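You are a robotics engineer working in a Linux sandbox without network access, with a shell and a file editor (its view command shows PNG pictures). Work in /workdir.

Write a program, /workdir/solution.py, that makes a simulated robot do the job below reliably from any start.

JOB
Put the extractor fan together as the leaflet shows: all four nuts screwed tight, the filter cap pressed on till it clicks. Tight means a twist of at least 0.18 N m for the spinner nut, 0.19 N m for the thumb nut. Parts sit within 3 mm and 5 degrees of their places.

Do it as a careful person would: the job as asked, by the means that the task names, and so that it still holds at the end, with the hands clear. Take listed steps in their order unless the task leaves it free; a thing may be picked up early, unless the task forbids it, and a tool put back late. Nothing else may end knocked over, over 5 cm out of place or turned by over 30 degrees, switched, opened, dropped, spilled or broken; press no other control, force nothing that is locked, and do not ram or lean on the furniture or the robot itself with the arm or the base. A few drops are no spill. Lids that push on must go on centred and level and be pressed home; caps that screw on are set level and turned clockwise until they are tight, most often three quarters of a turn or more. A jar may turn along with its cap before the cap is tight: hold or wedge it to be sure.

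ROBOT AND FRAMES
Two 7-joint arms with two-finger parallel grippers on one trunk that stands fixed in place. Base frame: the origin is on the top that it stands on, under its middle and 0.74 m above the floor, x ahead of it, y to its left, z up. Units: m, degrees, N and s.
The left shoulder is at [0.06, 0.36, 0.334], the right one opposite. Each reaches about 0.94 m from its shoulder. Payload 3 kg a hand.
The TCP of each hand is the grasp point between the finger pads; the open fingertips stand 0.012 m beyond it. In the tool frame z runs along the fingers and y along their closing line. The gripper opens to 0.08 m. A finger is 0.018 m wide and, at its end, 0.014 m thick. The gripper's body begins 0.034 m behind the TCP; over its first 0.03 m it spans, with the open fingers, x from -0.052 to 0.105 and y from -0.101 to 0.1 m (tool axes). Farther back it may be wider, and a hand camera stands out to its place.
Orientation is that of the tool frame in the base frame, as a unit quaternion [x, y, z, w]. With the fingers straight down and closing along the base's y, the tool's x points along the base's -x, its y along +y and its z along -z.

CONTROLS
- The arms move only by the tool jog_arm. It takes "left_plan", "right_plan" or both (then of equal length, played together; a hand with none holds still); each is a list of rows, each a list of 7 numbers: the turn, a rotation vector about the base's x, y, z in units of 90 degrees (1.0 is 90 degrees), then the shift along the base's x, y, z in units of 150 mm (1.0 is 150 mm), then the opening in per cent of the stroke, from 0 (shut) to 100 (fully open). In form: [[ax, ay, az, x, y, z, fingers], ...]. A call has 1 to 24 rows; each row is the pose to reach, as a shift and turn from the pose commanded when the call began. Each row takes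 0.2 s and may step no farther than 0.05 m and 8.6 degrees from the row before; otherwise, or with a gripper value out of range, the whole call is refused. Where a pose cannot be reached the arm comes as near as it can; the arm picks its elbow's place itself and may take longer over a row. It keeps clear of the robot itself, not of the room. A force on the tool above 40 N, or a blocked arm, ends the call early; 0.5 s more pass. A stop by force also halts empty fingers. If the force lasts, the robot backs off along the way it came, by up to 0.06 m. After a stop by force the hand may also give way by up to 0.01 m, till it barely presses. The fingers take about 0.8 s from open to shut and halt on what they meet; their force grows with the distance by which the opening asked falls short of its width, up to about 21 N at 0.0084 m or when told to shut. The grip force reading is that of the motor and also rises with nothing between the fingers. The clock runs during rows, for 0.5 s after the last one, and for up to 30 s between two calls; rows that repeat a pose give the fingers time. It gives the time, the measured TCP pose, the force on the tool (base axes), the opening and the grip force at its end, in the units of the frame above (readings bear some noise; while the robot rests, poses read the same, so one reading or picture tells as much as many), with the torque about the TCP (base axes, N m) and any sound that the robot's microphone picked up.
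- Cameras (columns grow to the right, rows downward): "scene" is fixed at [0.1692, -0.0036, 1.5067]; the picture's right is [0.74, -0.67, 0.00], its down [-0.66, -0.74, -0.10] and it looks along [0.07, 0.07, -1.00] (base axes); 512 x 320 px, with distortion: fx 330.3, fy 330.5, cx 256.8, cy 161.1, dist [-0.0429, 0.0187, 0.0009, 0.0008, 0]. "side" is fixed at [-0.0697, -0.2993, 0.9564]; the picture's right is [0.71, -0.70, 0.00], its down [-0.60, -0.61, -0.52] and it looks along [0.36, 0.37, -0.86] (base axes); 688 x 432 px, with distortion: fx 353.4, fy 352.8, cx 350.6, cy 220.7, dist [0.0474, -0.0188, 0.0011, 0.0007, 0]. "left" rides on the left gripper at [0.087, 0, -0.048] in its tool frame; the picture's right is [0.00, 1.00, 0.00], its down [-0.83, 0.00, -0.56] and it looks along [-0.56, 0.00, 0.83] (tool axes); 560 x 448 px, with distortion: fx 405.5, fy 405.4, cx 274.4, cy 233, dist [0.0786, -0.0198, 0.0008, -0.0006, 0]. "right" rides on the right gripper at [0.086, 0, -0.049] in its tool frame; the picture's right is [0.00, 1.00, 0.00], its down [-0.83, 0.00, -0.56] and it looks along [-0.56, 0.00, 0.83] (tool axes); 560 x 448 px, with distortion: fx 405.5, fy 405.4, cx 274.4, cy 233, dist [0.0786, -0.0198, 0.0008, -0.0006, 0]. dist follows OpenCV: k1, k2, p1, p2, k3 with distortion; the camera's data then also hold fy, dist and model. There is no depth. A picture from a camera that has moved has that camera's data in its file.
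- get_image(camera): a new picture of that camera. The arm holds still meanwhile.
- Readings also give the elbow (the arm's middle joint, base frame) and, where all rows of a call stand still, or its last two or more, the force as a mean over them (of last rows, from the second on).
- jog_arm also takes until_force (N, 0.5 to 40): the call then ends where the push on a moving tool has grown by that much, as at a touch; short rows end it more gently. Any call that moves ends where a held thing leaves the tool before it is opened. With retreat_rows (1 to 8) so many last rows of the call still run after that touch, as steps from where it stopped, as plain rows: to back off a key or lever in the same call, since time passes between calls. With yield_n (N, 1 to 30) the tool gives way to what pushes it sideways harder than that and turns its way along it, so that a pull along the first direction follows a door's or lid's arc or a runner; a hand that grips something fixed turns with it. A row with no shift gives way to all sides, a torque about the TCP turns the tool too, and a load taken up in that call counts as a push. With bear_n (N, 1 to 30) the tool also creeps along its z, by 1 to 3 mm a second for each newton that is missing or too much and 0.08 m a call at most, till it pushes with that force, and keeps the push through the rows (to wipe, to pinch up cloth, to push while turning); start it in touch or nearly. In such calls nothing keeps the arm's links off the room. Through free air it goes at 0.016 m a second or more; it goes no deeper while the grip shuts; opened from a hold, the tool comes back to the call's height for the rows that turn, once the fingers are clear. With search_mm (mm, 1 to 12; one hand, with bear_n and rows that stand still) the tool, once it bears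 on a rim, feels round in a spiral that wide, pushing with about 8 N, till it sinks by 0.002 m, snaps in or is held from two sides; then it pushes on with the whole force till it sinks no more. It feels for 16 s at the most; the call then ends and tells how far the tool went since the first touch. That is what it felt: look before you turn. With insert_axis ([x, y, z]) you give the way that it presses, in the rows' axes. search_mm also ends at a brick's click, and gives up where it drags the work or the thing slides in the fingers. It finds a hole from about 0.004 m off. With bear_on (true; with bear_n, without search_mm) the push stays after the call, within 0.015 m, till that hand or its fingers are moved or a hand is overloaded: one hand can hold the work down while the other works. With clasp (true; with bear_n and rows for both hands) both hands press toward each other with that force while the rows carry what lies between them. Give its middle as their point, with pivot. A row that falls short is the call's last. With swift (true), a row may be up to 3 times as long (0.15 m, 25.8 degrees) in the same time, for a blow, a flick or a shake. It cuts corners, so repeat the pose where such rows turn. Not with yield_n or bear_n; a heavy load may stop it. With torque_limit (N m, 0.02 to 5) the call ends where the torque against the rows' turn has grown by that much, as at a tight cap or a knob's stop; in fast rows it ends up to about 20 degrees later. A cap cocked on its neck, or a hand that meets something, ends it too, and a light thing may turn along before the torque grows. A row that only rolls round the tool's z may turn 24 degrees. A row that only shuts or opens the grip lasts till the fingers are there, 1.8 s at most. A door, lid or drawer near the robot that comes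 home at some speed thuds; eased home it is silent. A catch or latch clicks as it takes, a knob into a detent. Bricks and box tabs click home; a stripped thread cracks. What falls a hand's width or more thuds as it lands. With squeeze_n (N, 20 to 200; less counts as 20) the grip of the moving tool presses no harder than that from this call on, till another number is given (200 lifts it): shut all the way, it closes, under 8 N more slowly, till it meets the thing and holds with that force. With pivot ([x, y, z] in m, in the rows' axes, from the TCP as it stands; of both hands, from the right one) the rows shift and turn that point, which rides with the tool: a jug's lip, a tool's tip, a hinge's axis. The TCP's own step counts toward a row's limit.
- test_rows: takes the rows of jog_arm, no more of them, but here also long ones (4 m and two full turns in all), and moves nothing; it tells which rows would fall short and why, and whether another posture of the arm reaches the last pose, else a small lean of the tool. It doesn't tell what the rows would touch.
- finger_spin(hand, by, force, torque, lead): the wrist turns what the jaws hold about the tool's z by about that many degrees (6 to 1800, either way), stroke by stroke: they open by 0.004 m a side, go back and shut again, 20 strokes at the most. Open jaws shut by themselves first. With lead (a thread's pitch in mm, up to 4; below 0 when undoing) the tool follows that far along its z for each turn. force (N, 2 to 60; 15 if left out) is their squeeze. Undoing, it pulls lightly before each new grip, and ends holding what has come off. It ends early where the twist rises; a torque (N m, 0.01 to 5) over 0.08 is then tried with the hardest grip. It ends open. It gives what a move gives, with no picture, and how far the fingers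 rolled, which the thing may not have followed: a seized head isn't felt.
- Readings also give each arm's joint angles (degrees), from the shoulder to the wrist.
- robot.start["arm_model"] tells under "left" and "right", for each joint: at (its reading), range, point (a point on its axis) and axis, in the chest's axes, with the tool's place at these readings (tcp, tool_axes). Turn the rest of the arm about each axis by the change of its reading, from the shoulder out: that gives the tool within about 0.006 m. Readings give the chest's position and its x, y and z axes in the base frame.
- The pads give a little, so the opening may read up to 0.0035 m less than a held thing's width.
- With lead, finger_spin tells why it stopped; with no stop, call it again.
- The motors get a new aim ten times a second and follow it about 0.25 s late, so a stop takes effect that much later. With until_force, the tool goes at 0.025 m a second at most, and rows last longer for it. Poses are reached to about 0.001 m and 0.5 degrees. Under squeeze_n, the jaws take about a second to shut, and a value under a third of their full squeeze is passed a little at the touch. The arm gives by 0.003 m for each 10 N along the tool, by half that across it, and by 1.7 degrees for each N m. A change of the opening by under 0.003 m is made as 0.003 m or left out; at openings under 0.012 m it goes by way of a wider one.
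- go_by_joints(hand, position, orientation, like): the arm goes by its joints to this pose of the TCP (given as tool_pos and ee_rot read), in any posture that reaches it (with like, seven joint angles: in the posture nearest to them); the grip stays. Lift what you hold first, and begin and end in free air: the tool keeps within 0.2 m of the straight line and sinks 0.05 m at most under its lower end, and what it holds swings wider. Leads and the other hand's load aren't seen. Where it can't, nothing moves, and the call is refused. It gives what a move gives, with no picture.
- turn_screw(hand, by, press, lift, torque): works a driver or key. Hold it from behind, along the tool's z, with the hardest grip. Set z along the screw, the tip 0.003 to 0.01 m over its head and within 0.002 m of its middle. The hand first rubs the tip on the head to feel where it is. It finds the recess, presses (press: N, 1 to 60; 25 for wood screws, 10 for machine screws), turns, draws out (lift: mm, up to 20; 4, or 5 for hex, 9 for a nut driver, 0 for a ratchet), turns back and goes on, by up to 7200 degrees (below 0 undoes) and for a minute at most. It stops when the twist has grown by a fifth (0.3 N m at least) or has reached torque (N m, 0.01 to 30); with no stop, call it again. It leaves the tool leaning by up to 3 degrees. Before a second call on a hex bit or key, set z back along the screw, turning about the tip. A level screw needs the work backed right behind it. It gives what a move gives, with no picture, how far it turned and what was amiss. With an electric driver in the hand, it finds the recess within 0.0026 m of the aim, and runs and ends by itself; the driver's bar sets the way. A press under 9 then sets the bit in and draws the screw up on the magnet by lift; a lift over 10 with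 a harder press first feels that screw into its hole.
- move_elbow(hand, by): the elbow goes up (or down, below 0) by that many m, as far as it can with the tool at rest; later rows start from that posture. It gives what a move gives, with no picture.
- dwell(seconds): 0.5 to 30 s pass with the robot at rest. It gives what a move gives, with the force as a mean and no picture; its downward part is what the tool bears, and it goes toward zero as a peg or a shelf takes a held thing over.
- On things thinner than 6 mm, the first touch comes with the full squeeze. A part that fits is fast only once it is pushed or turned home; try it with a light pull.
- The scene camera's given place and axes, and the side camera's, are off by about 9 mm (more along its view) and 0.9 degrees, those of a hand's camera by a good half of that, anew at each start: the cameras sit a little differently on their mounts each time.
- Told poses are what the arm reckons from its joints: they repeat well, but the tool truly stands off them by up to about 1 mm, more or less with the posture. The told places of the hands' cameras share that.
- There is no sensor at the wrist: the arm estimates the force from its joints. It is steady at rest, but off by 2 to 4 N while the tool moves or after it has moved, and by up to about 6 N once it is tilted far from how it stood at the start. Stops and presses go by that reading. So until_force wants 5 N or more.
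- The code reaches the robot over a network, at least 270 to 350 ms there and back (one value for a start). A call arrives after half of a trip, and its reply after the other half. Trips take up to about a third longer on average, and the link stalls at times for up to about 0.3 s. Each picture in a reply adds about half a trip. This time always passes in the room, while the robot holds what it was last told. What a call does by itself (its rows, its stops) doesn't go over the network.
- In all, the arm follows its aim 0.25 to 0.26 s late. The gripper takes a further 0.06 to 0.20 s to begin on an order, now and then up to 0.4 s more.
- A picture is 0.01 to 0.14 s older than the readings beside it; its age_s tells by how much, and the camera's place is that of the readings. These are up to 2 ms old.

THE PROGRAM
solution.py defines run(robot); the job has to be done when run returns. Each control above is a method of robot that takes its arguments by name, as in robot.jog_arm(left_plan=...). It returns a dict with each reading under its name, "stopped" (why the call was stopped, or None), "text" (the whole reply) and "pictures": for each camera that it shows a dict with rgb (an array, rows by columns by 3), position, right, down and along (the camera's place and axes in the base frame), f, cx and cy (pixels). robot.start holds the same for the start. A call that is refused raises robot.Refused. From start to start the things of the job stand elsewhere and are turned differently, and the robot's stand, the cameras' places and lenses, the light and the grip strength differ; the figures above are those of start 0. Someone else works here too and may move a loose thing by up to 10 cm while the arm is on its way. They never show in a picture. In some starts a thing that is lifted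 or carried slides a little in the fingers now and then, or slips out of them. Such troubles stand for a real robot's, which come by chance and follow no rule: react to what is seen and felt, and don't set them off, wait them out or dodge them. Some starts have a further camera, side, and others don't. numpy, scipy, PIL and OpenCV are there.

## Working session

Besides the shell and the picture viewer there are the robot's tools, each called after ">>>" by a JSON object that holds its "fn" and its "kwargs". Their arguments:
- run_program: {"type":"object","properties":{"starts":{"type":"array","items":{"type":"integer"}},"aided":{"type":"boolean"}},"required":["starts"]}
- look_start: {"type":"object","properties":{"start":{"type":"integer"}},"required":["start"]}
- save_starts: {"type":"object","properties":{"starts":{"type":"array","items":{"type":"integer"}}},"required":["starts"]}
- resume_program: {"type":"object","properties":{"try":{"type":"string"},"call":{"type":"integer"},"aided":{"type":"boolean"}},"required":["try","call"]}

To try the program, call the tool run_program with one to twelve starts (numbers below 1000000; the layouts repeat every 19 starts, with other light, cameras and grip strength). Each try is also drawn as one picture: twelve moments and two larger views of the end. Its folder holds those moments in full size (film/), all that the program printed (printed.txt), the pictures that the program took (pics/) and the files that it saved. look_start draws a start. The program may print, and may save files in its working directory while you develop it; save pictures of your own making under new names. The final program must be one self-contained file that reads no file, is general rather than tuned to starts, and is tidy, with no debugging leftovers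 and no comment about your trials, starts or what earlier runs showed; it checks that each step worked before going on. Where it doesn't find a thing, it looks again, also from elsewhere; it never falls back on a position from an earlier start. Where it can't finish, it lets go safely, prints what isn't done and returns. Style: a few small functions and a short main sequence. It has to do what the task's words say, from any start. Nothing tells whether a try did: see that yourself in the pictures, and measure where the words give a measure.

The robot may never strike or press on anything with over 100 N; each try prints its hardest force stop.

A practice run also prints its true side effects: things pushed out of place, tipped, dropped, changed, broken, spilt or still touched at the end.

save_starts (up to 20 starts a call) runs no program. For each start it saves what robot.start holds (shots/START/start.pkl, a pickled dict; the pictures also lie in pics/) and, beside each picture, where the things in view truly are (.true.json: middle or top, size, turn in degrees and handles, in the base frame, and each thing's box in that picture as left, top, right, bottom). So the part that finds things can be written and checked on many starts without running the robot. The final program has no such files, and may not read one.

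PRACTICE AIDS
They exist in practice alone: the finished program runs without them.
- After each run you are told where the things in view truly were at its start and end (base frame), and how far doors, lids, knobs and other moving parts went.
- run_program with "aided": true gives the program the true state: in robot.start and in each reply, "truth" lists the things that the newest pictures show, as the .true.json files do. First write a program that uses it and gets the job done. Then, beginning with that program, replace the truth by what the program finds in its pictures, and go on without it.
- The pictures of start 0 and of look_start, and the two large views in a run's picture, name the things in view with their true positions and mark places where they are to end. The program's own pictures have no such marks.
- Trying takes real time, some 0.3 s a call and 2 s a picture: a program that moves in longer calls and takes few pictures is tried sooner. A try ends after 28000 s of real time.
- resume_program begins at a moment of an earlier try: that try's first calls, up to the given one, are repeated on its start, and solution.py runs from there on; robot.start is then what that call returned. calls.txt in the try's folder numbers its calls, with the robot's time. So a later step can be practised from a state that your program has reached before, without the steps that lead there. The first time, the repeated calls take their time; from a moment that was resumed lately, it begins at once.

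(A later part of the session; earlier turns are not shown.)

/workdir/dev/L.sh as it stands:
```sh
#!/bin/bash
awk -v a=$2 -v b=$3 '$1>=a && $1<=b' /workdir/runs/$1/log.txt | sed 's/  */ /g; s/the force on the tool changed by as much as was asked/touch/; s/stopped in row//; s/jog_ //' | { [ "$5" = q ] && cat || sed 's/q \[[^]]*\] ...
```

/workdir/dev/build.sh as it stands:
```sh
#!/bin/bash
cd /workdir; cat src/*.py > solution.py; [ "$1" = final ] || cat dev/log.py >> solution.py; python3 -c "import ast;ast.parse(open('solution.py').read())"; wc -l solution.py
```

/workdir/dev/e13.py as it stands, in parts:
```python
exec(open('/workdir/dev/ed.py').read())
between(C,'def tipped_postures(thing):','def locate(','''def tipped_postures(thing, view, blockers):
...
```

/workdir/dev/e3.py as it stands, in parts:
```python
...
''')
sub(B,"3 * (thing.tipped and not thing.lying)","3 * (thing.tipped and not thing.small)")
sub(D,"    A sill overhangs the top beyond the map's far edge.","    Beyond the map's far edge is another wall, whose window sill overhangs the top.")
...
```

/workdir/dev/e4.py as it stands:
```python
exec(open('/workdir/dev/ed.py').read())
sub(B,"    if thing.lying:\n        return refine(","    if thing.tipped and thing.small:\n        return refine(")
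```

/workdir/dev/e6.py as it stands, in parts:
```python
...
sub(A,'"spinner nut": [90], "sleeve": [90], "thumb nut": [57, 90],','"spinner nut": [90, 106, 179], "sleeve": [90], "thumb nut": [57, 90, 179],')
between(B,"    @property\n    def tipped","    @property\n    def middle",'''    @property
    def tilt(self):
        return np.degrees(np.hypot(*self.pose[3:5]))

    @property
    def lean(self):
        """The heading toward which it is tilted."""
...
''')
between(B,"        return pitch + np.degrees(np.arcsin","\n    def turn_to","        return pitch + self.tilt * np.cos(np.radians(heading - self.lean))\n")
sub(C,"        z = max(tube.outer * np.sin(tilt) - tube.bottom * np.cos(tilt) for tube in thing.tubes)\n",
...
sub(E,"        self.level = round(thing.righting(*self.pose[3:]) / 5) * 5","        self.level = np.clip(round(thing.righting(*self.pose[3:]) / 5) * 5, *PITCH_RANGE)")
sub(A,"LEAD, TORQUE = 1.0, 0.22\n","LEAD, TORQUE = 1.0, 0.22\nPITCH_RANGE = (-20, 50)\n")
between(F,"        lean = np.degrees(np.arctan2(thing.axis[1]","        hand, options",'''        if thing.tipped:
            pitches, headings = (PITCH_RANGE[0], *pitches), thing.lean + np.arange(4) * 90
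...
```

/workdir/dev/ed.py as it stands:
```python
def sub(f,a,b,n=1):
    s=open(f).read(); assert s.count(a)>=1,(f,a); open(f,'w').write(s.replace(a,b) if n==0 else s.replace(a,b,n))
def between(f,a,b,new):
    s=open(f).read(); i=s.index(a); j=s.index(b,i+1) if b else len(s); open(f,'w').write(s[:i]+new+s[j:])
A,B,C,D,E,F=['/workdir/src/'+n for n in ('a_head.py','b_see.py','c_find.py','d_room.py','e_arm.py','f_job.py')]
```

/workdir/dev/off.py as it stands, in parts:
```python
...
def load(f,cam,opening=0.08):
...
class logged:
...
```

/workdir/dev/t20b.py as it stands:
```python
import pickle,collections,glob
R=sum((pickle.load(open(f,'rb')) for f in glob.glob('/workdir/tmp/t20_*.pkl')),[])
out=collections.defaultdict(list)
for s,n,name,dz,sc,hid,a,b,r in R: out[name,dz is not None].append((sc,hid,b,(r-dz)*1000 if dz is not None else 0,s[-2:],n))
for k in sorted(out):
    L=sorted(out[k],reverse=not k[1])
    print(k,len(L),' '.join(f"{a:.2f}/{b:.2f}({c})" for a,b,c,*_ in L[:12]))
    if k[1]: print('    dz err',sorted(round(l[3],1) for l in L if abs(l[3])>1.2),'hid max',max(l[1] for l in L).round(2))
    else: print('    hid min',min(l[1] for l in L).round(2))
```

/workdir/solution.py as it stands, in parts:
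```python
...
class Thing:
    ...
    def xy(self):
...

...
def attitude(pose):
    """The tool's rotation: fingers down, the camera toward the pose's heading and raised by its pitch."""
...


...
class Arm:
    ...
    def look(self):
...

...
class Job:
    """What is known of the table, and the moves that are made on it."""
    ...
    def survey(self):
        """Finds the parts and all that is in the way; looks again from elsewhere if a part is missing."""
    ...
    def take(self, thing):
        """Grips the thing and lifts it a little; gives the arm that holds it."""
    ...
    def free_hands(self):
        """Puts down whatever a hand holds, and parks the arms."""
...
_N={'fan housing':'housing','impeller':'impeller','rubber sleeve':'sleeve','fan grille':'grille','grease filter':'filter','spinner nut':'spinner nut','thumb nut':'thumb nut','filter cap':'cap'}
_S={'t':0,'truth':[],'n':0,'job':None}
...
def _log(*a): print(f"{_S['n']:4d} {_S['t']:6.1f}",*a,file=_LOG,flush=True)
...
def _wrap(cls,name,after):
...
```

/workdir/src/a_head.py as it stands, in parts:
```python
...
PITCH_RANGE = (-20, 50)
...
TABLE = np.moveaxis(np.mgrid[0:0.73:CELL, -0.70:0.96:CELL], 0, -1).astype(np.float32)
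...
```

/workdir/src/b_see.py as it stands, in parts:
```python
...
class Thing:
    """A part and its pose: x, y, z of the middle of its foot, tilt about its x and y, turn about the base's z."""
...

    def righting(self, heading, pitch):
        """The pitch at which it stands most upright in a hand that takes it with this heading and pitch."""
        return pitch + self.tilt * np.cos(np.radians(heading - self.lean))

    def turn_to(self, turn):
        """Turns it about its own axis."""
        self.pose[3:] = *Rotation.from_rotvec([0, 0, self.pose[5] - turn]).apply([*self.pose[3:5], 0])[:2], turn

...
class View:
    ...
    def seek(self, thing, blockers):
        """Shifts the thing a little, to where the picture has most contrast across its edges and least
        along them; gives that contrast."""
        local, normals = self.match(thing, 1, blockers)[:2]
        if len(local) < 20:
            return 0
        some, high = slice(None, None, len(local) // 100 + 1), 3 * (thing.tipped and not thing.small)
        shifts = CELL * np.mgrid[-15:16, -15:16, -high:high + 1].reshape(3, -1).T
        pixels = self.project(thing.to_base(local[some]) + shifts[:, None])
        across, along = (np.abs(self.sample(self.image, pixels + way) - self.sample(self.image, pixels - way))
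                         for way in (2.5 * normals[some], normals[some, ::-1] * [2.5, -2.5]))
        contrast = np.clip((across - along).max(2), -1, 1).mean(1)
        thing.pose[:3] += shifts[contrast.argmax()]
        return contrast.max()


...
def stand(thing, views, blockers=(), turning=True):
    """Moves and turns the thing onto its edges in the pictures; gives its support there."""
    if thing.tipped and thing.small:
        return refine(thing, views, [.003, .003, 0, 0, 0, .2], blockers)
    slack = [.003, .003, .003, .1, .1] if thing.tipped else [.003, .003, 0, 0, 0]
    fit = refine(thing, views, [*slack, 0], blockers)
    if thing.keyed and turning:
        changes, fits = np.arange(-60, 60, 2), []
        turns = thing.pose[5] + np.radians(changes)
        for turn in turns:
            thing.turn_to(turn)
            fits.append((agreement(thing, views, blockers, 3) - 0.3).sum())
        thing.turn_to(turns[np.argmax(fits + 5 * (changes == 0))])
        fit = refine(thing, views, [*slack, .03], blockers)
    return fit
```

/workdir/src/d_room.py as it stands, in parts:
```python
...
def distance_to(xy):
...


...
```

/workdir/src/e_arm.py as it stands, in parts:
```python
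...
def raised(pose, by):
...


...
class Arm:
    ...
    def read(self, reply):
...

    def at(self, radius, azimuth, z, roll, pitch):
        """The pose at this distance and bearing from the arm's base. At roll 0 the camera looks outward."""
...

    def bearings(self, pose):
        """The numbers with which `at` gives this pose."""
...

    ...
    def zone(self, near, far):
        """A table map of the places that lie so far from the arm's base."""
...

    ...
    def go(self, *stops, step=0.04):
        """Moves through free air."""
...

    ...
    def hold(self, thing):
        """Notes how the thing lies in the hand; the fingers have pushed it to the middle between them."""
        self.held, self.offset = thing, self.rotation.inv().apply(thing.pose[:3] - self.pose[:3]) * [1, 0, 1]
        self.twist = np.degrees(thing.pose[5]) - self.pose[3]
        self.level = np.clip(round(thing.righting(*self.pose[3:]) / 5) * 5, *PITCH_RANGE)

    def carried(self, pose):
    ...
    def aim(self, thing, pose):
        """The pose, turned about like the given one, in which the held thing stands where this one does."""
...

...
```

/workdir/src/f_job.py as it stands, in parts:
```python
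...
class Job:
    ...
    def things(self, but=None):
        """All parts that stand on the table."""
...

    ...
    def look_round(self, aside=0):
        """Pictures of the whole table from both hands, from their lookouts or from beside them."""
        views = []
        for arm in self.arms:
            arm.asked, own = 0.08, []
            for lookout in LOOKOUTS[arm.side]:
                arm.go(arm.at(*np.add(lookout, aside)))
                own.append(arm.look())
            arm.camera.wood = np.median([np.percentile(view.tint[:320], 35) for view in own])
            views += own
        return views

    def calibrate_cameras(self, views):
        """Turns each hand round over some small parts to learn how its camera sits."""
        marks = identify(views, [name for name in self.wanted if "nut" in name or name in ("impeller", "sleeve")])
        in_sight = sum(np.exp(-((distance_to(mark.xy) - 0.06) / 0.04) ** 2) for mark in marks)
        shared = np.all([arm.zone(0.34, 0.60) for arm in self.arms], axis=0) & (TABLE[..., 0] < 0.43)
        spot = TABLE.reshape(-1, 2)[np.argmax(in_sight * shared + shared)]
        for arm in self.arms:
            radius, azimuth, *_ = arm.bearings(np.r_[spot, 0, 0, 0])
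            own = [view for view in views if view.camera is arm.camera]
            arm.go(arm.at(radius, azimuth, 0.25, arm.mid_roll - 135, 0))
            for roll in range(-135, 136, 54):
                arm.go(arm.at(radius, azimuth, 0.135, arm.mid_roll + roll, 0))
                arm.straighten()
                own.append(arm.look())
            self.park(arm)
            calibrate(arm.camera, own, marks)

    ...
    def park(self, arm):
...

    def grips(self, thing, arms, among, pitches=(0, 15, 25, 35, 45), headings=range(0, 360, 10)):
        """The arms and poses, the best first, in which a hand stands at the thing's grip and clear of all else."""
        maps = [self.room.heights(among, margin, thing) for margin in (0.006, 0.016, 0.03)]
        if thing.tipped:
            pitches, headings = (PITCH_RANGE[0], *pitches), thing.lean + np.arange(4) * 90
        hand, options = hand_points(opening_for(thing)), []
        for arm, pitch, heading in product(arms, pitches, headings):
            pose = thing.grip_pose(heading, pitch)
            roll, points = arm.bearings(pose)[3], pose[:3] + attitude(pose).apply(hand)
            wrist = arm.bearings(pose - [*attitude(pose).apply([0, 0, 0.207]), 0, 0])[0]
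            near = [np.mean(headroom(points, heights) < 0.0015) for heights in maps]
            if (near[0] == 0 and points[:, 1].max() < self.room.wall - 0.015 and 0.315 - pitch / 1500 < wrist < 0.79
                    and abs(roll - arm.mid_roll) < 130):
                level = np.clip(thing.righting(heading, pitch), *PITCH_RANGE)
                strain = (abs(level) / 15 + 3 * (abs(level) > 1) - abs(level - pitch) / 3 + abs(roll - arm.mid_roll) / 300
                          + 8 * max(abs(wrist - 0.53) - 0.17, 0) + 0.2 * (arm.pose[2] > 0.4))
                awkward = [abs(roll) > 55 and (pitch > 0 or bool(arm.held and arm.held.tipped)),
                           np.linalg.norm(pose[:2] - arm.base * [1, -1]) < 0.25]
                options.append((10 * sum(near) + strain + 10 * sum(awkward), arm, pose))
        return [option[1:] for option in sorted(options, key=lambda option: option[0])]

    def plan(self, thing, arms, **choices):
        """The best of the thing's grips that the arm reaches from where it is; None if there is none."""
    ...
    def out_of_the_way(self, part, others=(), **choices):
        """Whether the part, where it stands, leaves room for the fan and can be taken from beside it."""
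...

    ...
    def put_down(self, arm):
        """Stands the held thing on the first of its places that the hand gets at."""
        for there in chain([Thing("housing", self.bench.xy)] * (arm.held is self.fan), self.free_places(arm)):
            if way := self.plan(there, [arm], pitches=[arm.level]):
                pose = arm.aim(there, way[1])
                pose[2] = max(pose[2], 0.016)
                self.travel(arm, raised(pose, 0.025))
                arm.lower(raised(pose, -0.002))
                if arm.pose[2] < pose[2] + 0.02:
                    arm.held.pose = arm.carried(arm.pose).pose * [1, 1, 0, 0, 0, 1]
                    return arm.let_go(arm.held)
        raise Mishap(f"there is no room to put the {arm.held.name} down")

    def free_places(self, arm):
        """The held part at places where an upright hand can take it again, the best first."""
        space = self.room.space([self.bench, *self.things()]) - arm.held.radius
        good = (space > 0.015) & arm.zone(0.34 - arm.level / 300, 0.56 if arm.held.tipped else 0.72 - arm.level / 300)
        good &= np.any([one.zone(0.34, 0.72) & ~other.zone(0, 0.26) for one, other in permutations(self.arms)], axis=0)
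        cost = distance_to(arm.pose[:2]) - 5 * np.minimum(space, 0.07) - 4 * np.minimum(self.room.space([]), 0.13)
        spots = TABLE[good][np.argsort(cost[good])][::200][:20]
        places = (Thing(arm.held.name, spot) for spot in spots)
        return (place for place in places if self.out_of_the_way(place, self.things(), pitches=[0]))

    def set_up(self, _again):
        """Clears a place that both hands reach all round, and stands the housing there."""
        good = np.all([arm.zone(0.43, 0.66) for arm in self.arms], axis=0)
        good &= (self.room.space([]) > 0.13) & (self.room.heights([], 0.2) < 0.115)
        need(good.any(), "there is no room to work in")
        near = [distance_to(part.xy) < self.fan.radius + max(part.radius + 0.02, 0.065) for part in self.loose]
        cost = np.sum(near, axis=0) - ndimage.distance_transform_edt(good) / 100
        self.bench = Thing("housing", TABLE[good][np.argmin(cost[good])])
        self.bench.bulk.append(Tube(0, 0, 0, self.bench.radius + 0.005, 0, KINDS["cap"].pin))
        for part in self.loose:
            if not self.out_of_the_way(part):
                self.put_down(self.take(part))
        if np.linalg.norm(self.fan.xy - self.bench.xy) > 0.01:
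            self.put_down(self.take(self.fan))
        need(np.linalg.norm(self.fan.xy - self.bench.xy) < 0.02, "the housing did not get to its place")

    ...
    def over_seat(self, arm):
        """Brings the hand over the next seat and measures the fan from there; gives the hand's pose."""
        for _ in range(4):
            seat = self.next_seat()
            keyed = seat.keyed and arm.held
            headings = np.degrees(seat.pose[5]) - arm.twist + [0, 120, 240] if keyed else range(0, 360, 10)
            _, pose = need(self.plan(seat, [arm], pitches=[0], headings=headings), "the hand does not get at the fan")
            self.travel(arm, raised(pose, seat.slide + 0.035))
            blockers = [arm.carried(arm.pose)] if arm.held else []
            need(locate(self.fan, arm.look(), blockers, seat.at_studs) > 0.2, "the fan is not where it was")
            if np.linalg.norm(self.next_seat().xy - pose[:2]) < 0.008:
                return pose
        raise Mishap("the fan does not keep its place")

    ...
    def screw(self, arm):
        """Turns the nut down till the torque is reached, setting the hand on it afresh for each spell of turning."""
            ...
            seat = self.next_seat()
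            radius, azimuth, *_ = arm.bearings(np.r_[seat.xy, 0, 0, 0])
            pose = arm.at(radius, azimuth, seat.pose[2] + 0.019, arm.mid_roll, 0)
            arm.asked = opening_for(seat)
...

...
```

```bash
cd /workdir; grep -v "  \. " runs/027_start78/log.txt | awk '$1>=128' | grep -v "test:" | sed 's/  */ /g' | cut -c1-170 | head -90
```

```text
 129 325.1 LOC spinner nut [ 0.3992 0.2547 0.0139 1.3603 0.7854 -0.1404] sup 0.39 n 138 err [-3.8 9.7] dz -9.9 tilt 90
 131 328.1 LOC spinner nut [ 0.3975 0.2536 0.0139 1.3603 0.7854 -0.1665] sup 0.01 n 192 err [-66.5 -13.4] dz -9.9 tilt 90
 131 328.1 MISHAP the spinner nut is not where it was
 150 361.8 SURVEY [('housing', [0.379, -0.022]), ('grille', [0.111, 0.534]), ('filter', [0.291, -0.199]), ('impeller', [0.136, 0.025]), ('sleeve', [0.449, 0.367]), ('cap'
 151 361.8 PLAN spinner nut ('left', array([ 0.498, -50.143, 0.08 , -49.857, 0. ]))
 154 399.1 LOC housing [ 0.3798 -0.0217 -0.4945] sup 0.46 n 1147 err [ 0.8 -0.7] dz 0.5 tilt 0 yaw -0.3
 155 399.1 LOC housing [ 0.3798 -0.0217 -0.4945] sup 0.35 n 1207 err [ 0.8 -0.7] dz 0.5 tilt 0 yaw -0.3
 155 399.1 INSPECT spinner nut None 0.03 err [ -84.2 -288.7] dz -58.0 tilt 90
 156 399.1 PLAN spinner nut ('left', array([ 0.416, -13.245, 0.018, 3.245, 0. ]))
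 157 399.1 PLAN spinner nut ('left', array([ 0.416, -13.245, 0.018, 3.245, 0. ]))
 159 405.4 LOC spinner nut [ 0.471 0.258 0.0139 -1.3603 -0.7854 0.0871] sup 0.40 n 158 err [ 7. -9.] dz -9.9 tilt 90
 160 405.4 PLAN spinner nut ('left', array([ 0.413, -12.642, 0.022, -42.37 , -20. ]))
 162 410.6 LOC spinner nut [ 0.4703 0.2574 0.0139 -1.3603 -0.7854 0.0627] sup 0.37 n 177 err [ 6.3 -9.6] dz -9.9 tilt 90
 164 413.8 LOC spinner nut [0.462 0.2706 0.0139 1.3603 0.7854 0.0726] sup 0.39 n 198 err [-2. 3.6] dz -9.9 tilt 90
 166 420.0 l jog_ {'until_force': 8} [0.4655 0.2653 0.0223] w 0.0451 F [-0.5, -1.2, 0.2] q [ -7 26 25 142 103 2 -143] 
 169 423.4 PLAN spinner nut ('left', array([ 0.407, -18.346, 0.021, -41.654, -20. ]))
 170 425.8 l jog_ [0.4502 0.2266 0.0409] w 0.0 F [0.0, -1.7, -0.9] q [ -7 23 31 145 98 1 -136] ['stopped in row 6 (left hand): the held thing left the tool']
 170 425.8 MISHAP the spinner nut slipped out of the fingers
 190 459.8 SURVEY [('housing', [0.379, -0.022]), ('grille', [0.111, 0.534]), ('filter', [0.29, -0.199]), ('impeller', [0.136, 0.025]), ('cap', [0.319, 0.431]), ('sleeve',
 191 459.8 PLAN spinner nut ('left', array([ 0.497, -50.134, 0.08 , -49.866, 0. ]))
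 194 495.7 LOC housing [ 0.3799 -0.0217 -0.4955] sup 0.49 n 1143 err [ 0.9 -0.7] dz 0.5 tilt 0 yaw -0.4
 195 495.7 LOC housing [ 0.3799 -0.0218 -0.4955] sup 0.36 n 1202 err [ 0.9 -0.8] dz 0.5 tilt 0 yaw -0.4
 195 495.7 INSPECT spinner nut None 0.03 err [ -64.1 -275.8] dz -62.0 tilt 180
 196 495.7 PLAN spinner nut ('left', array([ 0.399, -15.709, 0.018, -14.291, 0. ]))
 197 495.7 PLAN spinner nut ('left', array([ 0.399, -15.709, 0.018, -14.291, 0. ]))
 199 501.4 LOC spinner nut [0.4473 0.2518 0. ] sup 0.36 n 174 err [ 3.3 -2.2] dz 0.0 tilt 180
 201 504.4 LOC spinner nut [ 0.4462 0.2529 0.0192 2.2091 -2.2091 0.0188] sup 0.42 n 191 err [ 2.2 -1.1] dz -19.2 tilt 180
 203 510.8 l jog_ {'until_force': 8} [0.4424 0.2546 0.0137] w 0.0451 F [-0.1, -1.1, 0.0] q [ 6 22 5 153 -20 6 1] 
 206 514.3 PLAN spinner nut ('left', array([ 0.359, -16.821, 0.021, -53.179, 45. ]))
 208 522.3 l jog_ {'until_force': 8} [0.4019 0.2617 0.0171] w 0.027 F [1.1, 0.0, -0.1] q [ 17 28 10 137 -40 59 -8] ['stopped in row 16 (left hand): the force on the tool 
 211 524.8 PLAN spinner nut ('left', array([ 0.36 , -16.917, 0.018, -43.083, 0. ]))
 213 528.1 LOC spinner nut [ 0.4001 0.268 -0.6785] sup 0.31 n 182 err [ 1.1 -3. ] dz 0.0 tilt 180
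 214 528.1 PLAN spinner nut ('left', array([ 0.352, -15.13 , 0.018, -44.87 , 0. ]))
 216 532.0 LOC spinner nut [ 0.3999 0.2675 -0.6785] sup 0.30 n 176 err [ 0.9 -3.5] dz 0.0 tilt 180
 218 535.0 LOC spinner nut [ 0.4001 0.2693 0.0192 3.1241 0. -0.6752] sup 0.40 n 192 err [ 1.1 -1.7] dz -19.2 tilt 180
 220 541.4 l jog_ {'until_force': 8} [0.3986 0.2724 0.0152] w 0.0451 F [-1.0, -1.8, -0.6] q [ 11 19 0 161 -15 0 -34] 
 223 544.3 PLAN spinner nut ('left', array([ 0.407, -18.346, 0.021, -41.654, -20. ]))
 225 551.5 l jog_ {'until_force': 8} [0.4456 0.2336 0.0148] w 0.0267 F [-0.4, -0.8, -0.5] q [-21 31 27 157 -14 -16 -45] ['stopped in row 16 (left hand): the force on the 
 229 557.5 PLAN spinner nut ('left', array([ 0.407, -18.341, 0.018, -21.659, 0. ]))
 231 560.5 LOC spinner nut [ 0.4495 0.2259 0.0192 1.5621 -2.7056 -0.6733] sup 0.42 n 130 err [ 1.5 -2.1] dz -19.2 tilt 180
 233 563.4 LOC spinner nut [ 0.4507 0.2259 0.0192 -3.0177 0.8086 -0.6662] sup 0.41 n 190 err [ 2.7 -2.1] dz -19.2 tilt 180
 235 569.8 l jog_ {'until_force': 8} [0.4478 0.2286 0.0141] w 0.0447 F [-0.6, -1.1, -1.2] q [ 18 23 0 151 1 7 -22] 
 238 572.7 PLAN spinner nut ('left', array([ 0.407, -18.613, 0.021, -41.387, -20. ]))
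 240 579.7 l jog_ {'until_force': 8} [0.4447 0.2321 0.0146] w 0.0275 F [-0.7, -1.5, 1.7] q [-22 31 29 158 -8 -17 -50] 
 244 584.9 PLAN spinner nut ('left', array([ 0.407, -18.562, 0.018, -21.438, 0. ]))
 246 588.0 LOC spinner nut [ 0.4484 0.2254 0.0192 2.2091 2.2091 -1.0055] sup 0.38 n 130 err [ 1.4 -1.6] dz -19.2 tilt 180
 248 591.0 LOC spinner nut [ 0.4496 0.2247 0.0192 -0.8086 3.0177 -0.9428] sup 0.38 n 191 err [ 2.6 -2.3] dz -19.2 tilt 180
 250 597.3 l jog_ {'until_force': 8} [0.4469 0.227 0.0144] w 0.0445 F [-0.3, -0.6, 0.6] q [ 20 22 -1 151 1 6 -22] 
 252 600.5 l jog_ [0.4461 0.2273 0.0384] w 0.0 F [0.0, -1.1, -0.4] q [ 20 18 0 153 2 10 -22] ['stopped in row 3 (left hand): the held thing left the tool']
 252 600.5 MISHAP the spinner nut slipped out of the fingers
 271 633.7 SURVEY [('housing', [0.379, -0.022]), ('grille', [0.111, 0.533]), ('filter', [0.29, -0.199]), ('impeller', [0.136, 0.025]), ('cap', [0.319, 0.431]), ('sleeve',
 272 633.7 PLAN spinner nut ('left', array([ 0.498, -50.143, 0.08 , -49.857, 0. ]))
 275 667.9 LOC housing [ 0.3798 -0.022 -0.494 ] sup 0.46 n 1143 err [ 0.8 -1. ] dz 0.5 tilt 0 yaw -0.3
 276 667.9 LOC housing [ 0.3798 -0.0222 -0.494 ] sup 0.35 n 1202 err [ 0.8 -1.2] dz 0.5 tilt 0 yaw -0.3
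 276 667.9 INSPECT spinner nut None 0.03 err [ -63.2 -246.2] dz -62.0 tilt 180
 277 667.9 PLAN spinner nut ('left', array([ 0.407, -19.502, 0.018, -20.498, 0. ]))
 278 667.9 PLAN spinner nut ('left', array([ 0.407, -19.502, 0.018, -20.498, 0. ]))
 280 673.6 LOC spinner nut [ 0.4442 0.2229 0.0192 -0. 3.1241 0.0102] sup 0.46 n 131 err [ 1.2 -1.1] dz -19.2 tilt 180
 282 676.6 LOC spinner nut [ 0.445 0.2223 0.0192 -0. 3.1241 0.0114] sup 0.43 n 191 err [ 2. -1.7] dz -19.2 tilt 180
 284 682.7 l jog_ {'until_force': 8} [0.4426 0.2245 0.014 ] w 0.0451 F [0.2, -0.7, 0.5] q [ 20 22 -1 152 0 6 -20] 
 287 685.6 PLAN spinner nut ('left', array([ 0.407, -18.613, 0.021, -41.387, -20. ]))
 289 692.5 l jog_ {'until_force': 8} [0.4448 0.2311 0.0146] w 0.0269 F [-1.2, -1.1, 3.1] q [-21 31 28 157 -9 -17 -49] 
 293 698.0 PLAN spinner nut ('left', array([ 0.407, -18.643, 0.018, -21.357, 0. ]))
 295 701.0 LOC spinner nut [ 0.4498 0.2228 -0.3461] sup 0.37 n 173 err [ 2.8 -3.2] dz -0.0 tilt 180
 296 701.0 PLAN spinner nut ('left', array([ 0.413, -19.393, 0.018, -10.607, 0. ]))
 298 705.3 LOC spinner nut [ 0.4496 0.2234 -0.3461] sup 0.30 n 176 err [ 2.6 -2.6] dz -0.0 tilt 180
 300 708.4 LOC spinner nut [ 0.451 0.2224 -0.3461] sup 0.23 n 250 err [ 4. -3.6] dz -0.0 tilt 180
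 302 715.0 l jog_ {'until_force': 8} [0.4513 0.2228 0.0183] w 0.0449 F [-0.1, 0.2, -0.7] q [ 19 22 0 151 0 7 -11] 
 305 718.5 PLAN spinner nut ('left', array([ 0.498, -50.072, 0.08 , -49.928, 0. ]))
 306 720.9 l jog_ [0.4695 0.1768 0.0653] w 0.0 F [1.2, -0.5, -1.0] q [ 17 16 6 146 -6 18 -29] ['stopped in row 7 (left hand): the held thing left the tool']
 306 720.9 MISHAP the spinner nut slipped out of the fingers
 325 756.0 SURVEY [('housing', [0.379, -0.022]), ('grille', [0.111, 0.534]), ('filter', [0.29, -0.199]), ('impeller', [0.136, 0.025]), ('cap', [0.319, 0.431]), ('sleeve',
 326 756.0 PLAN spinner nut ('left', array([ 0.497, -50.159, 0.08 , -49.841, 0. ]))
 329 789.2 LOC housing [ 0.38 -0.0218 -0.4944] sup 0.49 n 1142 err [ 1. -0.8] dz 0.5 tilt 0 yaw -0.3
 330 789.2 LOC housing [ 0.38 -0.0218 -0.4944] sup 0.38 n 1202 err [ 1. -0.8] dz 0.5 tilt 0 yaw -0.3
 330 789.2 INSPECT spinner nut None 0.04 err [ -87. -235.8] dz -62.0 tilt 180
 331 789.2 PLAN spinner nut ('left', array([ 0.433, -19.689, 0.018, 9.689, 0. ]))
 332 789.2 PLAN spinner nut ('left', array([ 0.433, -19.689, 0.018, 9.689, 0. ]))
 334 796.0 LOC spinner nut [ 0.4688 0.2136 0.0192 -2.7056 -1.5621 -0.0093] sup 0.42 n 132 err [ 1.8 -0.4] dz -19.2 tilt 180
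 336 798.9 LOC spinner nut [ 0.4701 0.2133 0.0192 -2.7056 -1.5621 -0.0566] sup 0.39 n 189 err [ 3.1 -0.7] dz -19.2 tilt 180
 338 805.1 l jog_ {'until_force': 8} [0.4661 0.2145 0.0138] w 0.0451 F [-0.1, -0.8, 0.2] q [ 16 24 2 147 -5 8 14] 
 341 808.0 PLAN spinner nut ('left', array([ 0.365, -19.527, 0.021, -50.473, 50. ]))
 343 816.6 l jog_ {'until_force': 8} [0.4022 0.2439 0.0167] w 0.0274 F [-0.8, 0.0, -0.9] q [ 28 32 4 132 -34 64 -10] ['stopped in row 16 (left hand): the force on the too
 346 819.2 PLAN spinner nut ('left', array([ 0.366, -19.567, 0.018, -50.433, 0. ]))
 348 822.7 LOC spinner nut [ 0.4028 0.2398 -1.1096] sup 0.13 n 178 err [ 1.8 -5.2] dz 3.0 tilt 129
 348 822.7 MISHAP the spinner nut is not where it was
 367 860.6 SURVEY [('housing', [0.379, -0.022]), ('grille', [0.111, 0.534]), ('filter', [0.29, -0.199]), ('impeller', [0.136, 0.025]), ('sleeve', [0.449, 0.367]), ('cap',
 368 860.6 PLAN spinner nut ('left', array([ 0.498, -50.149, 0.08 , -49.851, 0. ]))
 371 897.0 LOC housing [ 0.3799 -0.0218 -0.4949] sup 0.52 n 1144 err [ 0.9 -0.8] dz 0.5 tilt 0 yaw -0.4
 372 897.0 LOC housing [ 0.3799 -0.0218 -0.4949] sup 0.38 n 1204 err [ 0.9 -0.8] dz 0.5 tilt 0 yaw -0.4
```

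```bash
cd /workdir; bash dev/L.sh 027_start81 255 293 210 q | grep -v "^ *[0-9]* [0-9.]* \. " ; bash dev/L.sh 027_start74 119 152 250 q | grep -v "^ *[0-9]* [0-9.]* \. " | cut -c1-220 | head -20; python3 dev/t20b.py
```

```text
 255 638.0 PLAN sleeve ('left', array([ 0.303, -11.974, 0.017, -47.649, 15. ]))
 257 644.4 LOC sleeve [ 0.3643 0.2843 0.0089 -1.3603 -0.7854 -0.0027] sup 0.75 n 110 err [ 6.3 -9.7] dz -9.9 tilt 90
 259 646.2 LOC sleeve [ 0.3644 0.2839 0.0089 -1.3603 -0.7854 0.0056] sup 0.77 n 154 err [ 6.4 -10.1] dz -9.9 tilt 90
 261 651.3 l {'until_force': 8} [0.3574 0.297 0.0175] w 0.0347 F [0.7, -0.1, 0.1] q [ 14 15 -4 161 -39 16 -11] 
 264 654.1 PLAN sleeve ('left', array([ 0.303, -12.2 , 0.022, -47.8 , 50. ]))
 266 661.3 l {'until_force': 8} [0.3532 0.3023 0.0211] w 0.014 F [2.6, 0.1, 1.3] q [ 22 26 2 143 -32 60 -7] [' 15 (left hand): touch']
 270 668.5 PLAN sleeve ('right', array([ 0.72 , 65.674, 0.019, 44.326, 0. ]))
 273 678.3 LOC sleeve [ 0.3543 0.3008 0.0089 -1.3603 -0.7854 0.0132] sup 0.79 n 104 err [ 6.3 -10.2] dz -9.9 tilt 90
 274 678.3 PLAN sleeve ('right', array([ 0.727, 66.434, 0.017, 54.319, 25. ]))
 276 682.4 LOC sleeve [ 0.3544 0.3008 0.0089 -1.3603 -0.7854 0.0141] sup 0.66 n 101 err [ 6.4 -10.2] dz -9.9 tilt 90
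 278 684.4 LOC sleeve [ 0.3543 0.3007 0.0089 -1.3603 -0.7854 0.0121] sup 0.69 n 139 err [ 6.3 -10.3] dz -9.9 tilt 90
 280 689.5 r {'until_force': 8} [0.3509 0.3071 0.0158] w 0.0351 F [0.5, 0.6, 2.9] q [ 68 72 7 48 -26 78 -40] 
 283 692.5 PLAN sleeve ('right', array([ 0.438, 75.71 , 0.022, -25.71 , -20. ]))
 285 702.5 r {'until_force': 8} [0.1676 0.0634 0.0146] w 0.014 F [0.3, 1.2, 5.1] q [108 32 -29 153 -11 -19 46] 
 289 705.1 PLAN sleeve ('right', array([ 0.437, 75.718, 0.019, 54.282, 0. ]))
 291 709.9 LOC sleeve [ 0.1742 0.0693 0.0089 -1.3603 -0.7854 -1.2149] sup 0.71 n 111 err [-6.8 -9.7] dz -9.9 tilt 90
 292 709.9 PLAN sleeve ('right', array([ 0.45 , 74.735, 0.017, -24.342, -20. ]))

 119 291.7 LOC thumb nut [0.2046 0.2269 0. ] sup 0.58 n 186 err [-1.4 0.9] dz 0.0 tilt 0
 121 293.7 LOC thumb nut [ 0.2044 0.2276 -0. ] sup 0.42 n 266 err [-1.6 1.6] dz -0.0 tilt 0
 123 300.0 r {'until_force': 8} [0.2052 0.2277 0.0192] w 0.0429 F [-1.3, 2.5, 1.0] q [ 43 45 25 119 -52 6 11] 
 126 304.2 test: right hand would fall short: row 2, 3, 4 (row 2: the arm would meet the other arm; short by 0.038 m and 17.0 degrees; no clear posture reaches the last pose from here; it does with the tool turned by 
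 127 304.2 test: right hand would fall short: row 2, 3, 4 (row 2: the arm would meet the other arm; short by 0.034 m and 16.0 degrees; another posture of the arm reaches the last pose)
 128 304.2 test: right hand would fall short: row 2, 3, 4 (row 2: the arm would meet the other arm; short by 0.039 m and 18.0 degrees; no clear posture reaches the last pose from here; it does with the tool turned by 
 129 304.2 test: right hand would fall short: row 2, 3, 4 (row 2: the arm would meet the other arm; short by 0.026 m and 12.0 degrees; another posture of the arm reaches the last pose)
 130 304.2 test: right hand would fall short: row 2, 3, 4 (row 2: the arm would meet the other arm; short by 0.044 m and 24.0 degrees; another posture of the arm reaches the last pose)
 130 304.2 PLAN thumb nut None
 131 304.2 test: right hand would fall short: row 2, 3, 4 (row 2: the arm would meet the other arm; short by 0.039 m and 16.0 degrees; no clear posture reaches the last pose from here; it does with the tool turned by 
 132 304.2 test: right hand would fall short: row 2, 3, 4 (row 2: the arm would meet the other arm; short by 0.037 m and 15.0 degrees; no clear posture reaches the last pose from here; it does with the tool turned by 
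 133 304.2 test: right hand would fall short: row 2, 3, 4 (row 2: the arm would meet the other arm; short by 0.04 m and 16.0 degrees; no clear posture reaches the last pose from here; it does with the tool turned by [
 134 304.2 test: right hand would fall short: row 2, 3, 4 (row 2: the arm would meet the other arm; short by 0.042 m and 17.0 degrees; no clear posture reaches the last pose from here; it does with the tool turned by 
 135 304.2 test: right hand would fall short: row 2, 3, 4 (row 2: the arm would meet the other arm; short by 0.031 m and 13.0 degrees; another posture of the arm reaches the last pose)
 135 304.2 PLAN thumb nut None
 136 304.2 test: right hand would fall short: row 2, 3, 4 (row 2: the arm would meet the other arm; short by 0.044 m and 18.0 degrees; no clear posture reaches the last pose from here; it does with the tool turned by 
 137 304.2 test: right hand would fall short: row 2, 3, 4 (row 2: the arm would meet the other arm; short by 0.045 m and 18.0 degrees; no clear posture reaches the last pose from here; it does with the tool turned by 
 138 304.2 test: right hand would fall short: row 2, 3, 4 (row 2: the arm would meet the other arm; short by 0.041 m and 17.0 degrees; another posture of the arm reaches the last pose)
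 139 304.2 test: right hand would fall short: row 2, 3, 4 (row 2: the arm would meet the other arm; short by 0.036 m and 15.0 degrees; another posture of the arm reaches the last pose)
 139 304.2 PLAN thumb nut None
('cap', False) 10 0.42/0.58(297) 0.39/0.64(319) 0.39/0.24(296) 0.39/0.33(351) 0.37/0.26(335) 0.36/0.28(305) 0.35/0.48(311) 0.30/0.30(395) 0.29/0.27(392) 0.21/0.38(315)
    hid min 0.24
('cap', True) 16 0.83/0.02(318) 0.88/0.03(336) 0.89/0.03(342) 0.89/0.02(334) 0.91/0.03(314) 0.92/0.02(354) 0.92/0.02(376) 0.92/0.03(324) 0.93/0.04(348) 0.93/0.02(321) 0.93/0.03(313) 0.93/0.02(303)
    dz err [np.float64(1.3)] hid max 0.04
('filter', False) 41 0.34/0.75(792) 0.28/0.69(880) 0.28/0.80(1220) 0.28/0.71(998) 0.28/0.71(1208) 0.27/0.79(1215) 0.27/0.73(719) 0.27/0.70(1293) 0.27/0.69(874) 0.27/0.77(843) 0.26/0.65(1070) 0.25/0.66(1179)
    hid min 0.5
('filter', True) 8 0.77/0.05(1804) 0.78/0.05(1855) 0.78/0.06(1842) 0.79/0.05(1860) 0.79/0.05(1865) 0.81/0.06(1815) 0.82/0.05(1818) 0.86/0.06(1843)
    dz err [np.float64(-1.3)] hid max 0.06
('grille', False) 17 0.09/0.44(617) 0.09/0.53(482) 0.09/0.70(580) 0.08/0.58(504) 0.08/0.62(600) 0.08/0.62(503) 0.08/0.60(493) 0.08/0.42(623) 0.08/0.52(539) 0.08/0.60(464) 0.07/0.61(630) 0.07/0.57(499)
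    hid min 0.41
('grille', True) 11 0.71/0.09(658) 0.72/0.09(600) 0.74/0.08(583) 0.74/0.10(656) 0.75/0.10(510) 0.75/0.09(512) 0.75/0.11(585) 0.75/0.07(506) 0.77/0.09(529) 0.79/0.10(511) 0.79/0.10(517)
    dz err [] hid max 0.11
('impeller', False) 32 0.19/0.64(564) 0.17/0.57(627) 0.16/0.59(645) 0.15/0.33(635) 0.15/0.72(645) 0.14/0.72(601) 0.14/0.70(597) 0.14/0.28(636) 0.14/0.52(592) 0.14/0.52(592) 0.13/0.69(653) 0.13/0.51(976)
    hid min 0.28
('impeller', True) 11 0.49/0.11(567) 0.50/0.11(564) 0.56/0.13(562) 0.59/0.11(551) 0.60/0.13(561) 0.60/0.11(552) 0.61/0.08(538) 0.63/0.15(556) 0.64/0.14(551) 0.67/0.08(589) 0.69/0.11(581)
    dz err [] hid max 0.15
('sleeve', False) 38 0.33/0.48(99) 0.31/0.74(105) 0.30/0.31(102) 0.30/0.21(72) 0.28/0.11(80) 0.19/0.82(100) 0.19/0.73(101) 0.19/0.76(99) 0.19/0.82(112) 0.18/0.78(123) 0.18/0.71(116) 0.17/0.54(100)
    hid min 0.11
('sleeve', True) 33 0.62/0.03(78) 0.64/0.02(74) 0.68/0.10(72) 0.69/0.07(74) 0.70/0.02(70) 0.70/0.06(70) 0.70/0.04(70) 0.71/0.12(69) 0.71/0.03(85) 0.71/0.04(77) 0.72/0.02(70) 0.72/0.05(77)
    dz err [np.float64(-1.5), np.float64(-1.2)] hid max 0.14
('spinner nut', False) 13 0.08/0.47(112) 0.08/0.36(104) 0.07/0.60(102) 0.07/0.56(103) 0.07/0.65(99) 0.06/0.69(99) 0.06/0.54(119) 0.06/0.54(108) 0.05/0.41(106) 0.04/0.58(105) 0.04/0.43(108) 0.04/0.38(104)
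    hid min 0.36
('spinner nut', True) 40 0.31/0.01(112) 0.31/0.01(95) 0.31/0.02(112) 0.32/0.01(88) 0.33/0.01(96) 0.34/0.00(88) 0.35/0.01(96) 0.36/0.02(103) 0.36/0.01(97) 0.37/0.03(95) 0.38/0.01(98) 0.39/0.02(93)
    dz err [np.float64(-1.5), np.float64(-1.3), np.float64(-1.2)] hid max 0.06
('thumb nut', False) 84 0.24/0.61(163) 0.24/0.11(55) 0.23/0.64(139) 0.22/0.58(169) 0.20/0.63(159) 0.19/0.50(164) 0.19/0.54(142) 0.19/0.20(136) 0.19/0.21(133) 0.19/0.40(146) 0.19/0.25(118) 0.18/0.22(118)
    hid min 0.0
('thumb nut', True) 105 0.36/0.08(121) 0.37/0.08(143) 0.43/0.12(148) 0.43/0.19(122) 0.46/0.09(140) 0.46/0.12(151) 0.47/0.08(109) 0.47/0.09(115) 0.47/0.10(106) 0.48/0.10(149) 0.48/0.10(123) 0.49/0.13(106)
    dz err [np.float64(-2.4), np.float64(-2.2), np.float64(-2.0), np.float64(-2.0), np.float64(-1.9), np.float64(-1.9), np.float64(-1.8), np.float64(-1.7), np.float64(-1.7), np.float64(-1.7), np.float64(-1.7), np.float64(-1.6), np.float64(-1.6), np.float64(-1.5), np.float64(-1.5), np.float64(-1.4), np.float64(-1.4), np.float64(-1.4), np.float64(-1.3), np.float64(1.2)] hid max 0.26
```

```bash
cd /workdir; cat > dev/e14.py <<'EOF'
exec(open('/workdir/dev/ed.py').read())
between(B,'    def righting(self','    def turn_to','''    def righting(self, heading, pitch):
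        """The pitch at which a hand that takes it with this heading and pitch is to put it down:
        one that brings it to stand, if there is such a one, or else the same."""
        level = np.clip(pitch + self.tilt * np.cos(np.radians(heading - self.lean)), *PITCH_RANGE)
        return 5 * round(level / 5 if abs(level - pitch) > min(self.tilt, 90) - 28 else pitch / 5)

''')
sub(B,'''    @property
    def middle(self):''','''    @property
    def lying(self):
        return self.tipped and self.small

    @property
    def middle(self):''')
sub(B,'    if thing.tipped and thing.small:\n','    if thing.lying:\n')
sub(B,'3 * (thing.tipped and not thing.small)','3 * (thing.tipped and not thing.lying)')
sub(E,'''        self.twist = np.degrees(thing.pose[5]) - self.pose[3]
        self.level = np.clip(round(thing.righting(*self.pose[3:]) / 5) * 5, *PITCH_RANGE)
''','''        self.twist = (thing.lean if thing.lying else np.degrees(thing.pose[5])) - self.pose[3]
        self.level = thing.righting(*self.pose[3:])

    def bearing_of(self, place):
        """The distance and the bearing of this place from the arm's base."""
        return self.bearings(np.r_[place, 0, 0, 0])[:2]

    def headings_at(self, place):
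        """The headings with which to put the held thing down there; one that lies is to point along the arm."""
        return self.bearing_of(place)[1] - self.twist + np.array([0, 180]) if self.held.lying else ALL_ROUND
''')
sub(A,'PITCH_RANGE = (-20, 50)\n','PITCH_RANGE, ALL_ROUND = (-20, 50), range(0, 360, 10)\n')
sub(F,'headings=range(0, 360, 10)):','headings=ALL_ROUND):')
sub(F,'if keyed else range(0, 360, 10)','if keyed else ALL_ROUND')
sub(F,'radius, azimuth, *_ = arm.bearings(np.r_[spot, 0, 0, 0])','radius, azimuth = arm.bearing_of(spot)')
sub(F,'''            radius, azimuth, *_ = arm.bearings(np.r_[seat.xy, 0, 0, 0])
            pose = arm.at(radius, azimuth, seat.pose[2] + 0.019, arm.mid_roll, 0)''','''            pose = arm.at(*arm.bearing_of(seat.xy), seat.pose[2] + 0.019, arm.mid_roll, 0)''')
between(F,'                level = np.clip(thing.righting','                options.append','''                level = thing.righting(heading, pitch)
                strain = (abs(level) / 15 + 3 * (level != 0) - 8 * (level != pitch) + abs(roll - arm.mid_roll) / 300
                          + 8 * max(abs(wrist - 0.53) - 0.17, 0) + 0.2 * (arm.pose[2] > 0.4))
                awkward = [abs(roll) > 55 and pitch > 0, np.linalg.norm(pose[:2] - arm.base * [1, -1]) < 0.25]
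''')
sub(F,'''            if way := self.plan(there, [arm], pitches=[arm.level]):
                pose = arm.aim(there, way[1])
                pose[2] = max(pose[2], 0.016)
''','''            if way := self.plan(there, [arm], pitches=[arm.level], headings=arm.headings_at(there.xy)):
                pose = arm.aim(there, way[1])
                pose[2] = max(pose[2], 0.019 if arm.level else 0.016)
''')
between(F,'    def free_places(','    def set_up(','''    def free_places(self, arm):
        """The held part at places where an upright hand can take it again, the best first."""
        space = self.room.space([self.bench, *self.things()]) - arm.held.radius
        good = (space > 0.015) & arm.zone(0.34 - arm.level / 300, 0.72 - arm.level / 300)
        good &= np.any([one.zone(0.34, 0.72) & ~other.zone(0, 0.26) for one, other in permutations(self.arms)], axis=0)
        cost = distance_to(arm.pose[:2]) - 5 * np.minimum(space, 0.07) - 4 * np.minimum(self.room.space([]), 0.13)
        cost -= arm.held.lying * (arm.zone(0.42, 0.54) & (TABLE[..., 0] > 0.26) & (space > 0.03))
        spots = TABLE[good][np.argsort(cost[good])][::200][:20]
        places = (Thing(arm.held.name, spot) for spot in spots)
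        return (place for place in places if self.out_of_the_way(place, self.things(), pitches=[0])
                and (not arm.held.lying or self.room_to_turn(arm, place)))

    def room_to_turn(self, arm, part):
        """Whether the hand can stand at the part with both its least and its greatest pitch."""
        heading = arm.bearing_of(part.xy)[1] + 180
        return all(self.grips(part, [arm], self.things(), [pitch], [heading]) for pitch in PITCH_RANGE)

''')
between(F,'        for arm in self.arms:\n            if arm.held:','        for arm in self.arms:\n            self.park(arm)\n\n\ndef attempt','''        for arm in self.arms:
            if arm.held:
                try:
                    arm.go(raised(arm.pose, 0.05))
                    self.put_down(arm)
                except Mishap:
                    self.park(arm)
                    raise
''')
EOF
python3 dev/e14.py; sed -n '/def free_hands/,/^def attempt/p' src/f_job.py
python3 - <<'EOF'
import pickle
exec(open('/workdir/dev/off.py').read())
R=pickle.load(open('/workdir/tmp/t20_a.pkl','rb'))
for s,n,name,dz,sc,hid,a,b,r in R:
    if dz is None and sc>max(1.7*hid,0.22)-0.03: print(s,n,name,round(sc,2),round(hid,2),'held',logged('runs/'+s).E[n][0]['held'] is not None,round(r,4))
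EOF
```

```text
    def free_hands(self):
        """Puts down whatever a hand holds, and parks the arms."""
        for arm in self.arms:
            if arm.held:
                try:
                    arm.go(raised(arm.pose, 0.05))
                    self.put_down(arm)
                except Mishap:
                    self.park(arm)
                    raise
        for arm in self.arms:
            self.park(arm)


def attempt(job, step):
025_start67 303 thumb nut 0.24 0.11 held True -0.0013
025_start71 542 cap 0.39 0.24 held True -0.0016
025_start80 243 sleeve 0.28 0.11 held True 0.0011
```

```bash
cd /workdir; cat > dev/lay.hook <<'EOF'


# ======== practice only: lays small parts on their sides first, to exercise the recovery
def _lay(s,r,again):
    if getattr(s,'laid',0): return
    s.laid=1; rng=np.random.default_rng(int(s.robot.start['pictures']['left']['rgb'].sum())%1000)
    names=['sleeve']*3 if rng.random()<0.5 else ['thumb nut']*2
    parts=sorted(s.loose,key=lambda p:-p.xy[0]); plan=s.plan
    for n in names:
      part=next(p for p in parts if p.name==n); parts.remove(part)
      for k in range(4):
        try:
            s.plan=lambda t,arms,**k: plan(t,arms,**({'pitches':[-20]}|k))
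            arm=s.take(part); del s.plan
            arm.level=50; part.pose[3:5]=0
            arm.offset=attitude([0,0,0,0,50]).inv().apply([0,0,-0.014])
            def lower(pose,arm=arm):
                p=pose.copy(); p[2]=0.047; p[4]=62+6*rng.random(); arm.go(p); arm.pose[2]-=0.02
            if n=='thumb nut': arm.lower=lower
            else: s.plan=lambda t,arms,**k: plan(t,arms,**(k|{'headings':arm.bearing_of(t.xy)[1]+180+rng.uniform(-90,90,3)}))
            s.put_down(arm); s.__dict__.pop('plan',0); arm.__dict__.pop('lower',0)
            arm.go(np.r_[arm.pose[:2],0.15,arm.pose[3],20]); arm.look()
            t=min((t for t in _S['truth'] if _N.get(t['name'])==n),key=lambda t:np.linalg.norm(part.xy-t['centre'][:2]))
            part.pose[:2]=t['centre'][:2]; _log('INDUCED lay',n,t['tilt'])
            if t['tilt']>20: break
        except Mishap: s.__dict__.pop('plan',0); [a.__dict__.pop('lower',0) for a in s.arms]; s.free_hands(); break
    first=['sleeve']*3+['thumb nut']*3*('thumb nut' in names)
    for n in first: s.wanted.remove(n)
    s.wanted[:0]=first; s.stop_at=11-len(first)
    s.free_hands(); s.survey()
_wrap(Job,'set_up',_lay)
_wrap(Job,'fit',lambda s,r,again: len(s.wanted)<=s.stop_at and s.wanted.clear())
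Job.screw=lambda s,arm:0
EOF
bash dev/build.sh; cat dev/lay.hook >> solution.py
```

```text
1181 solution.py
```

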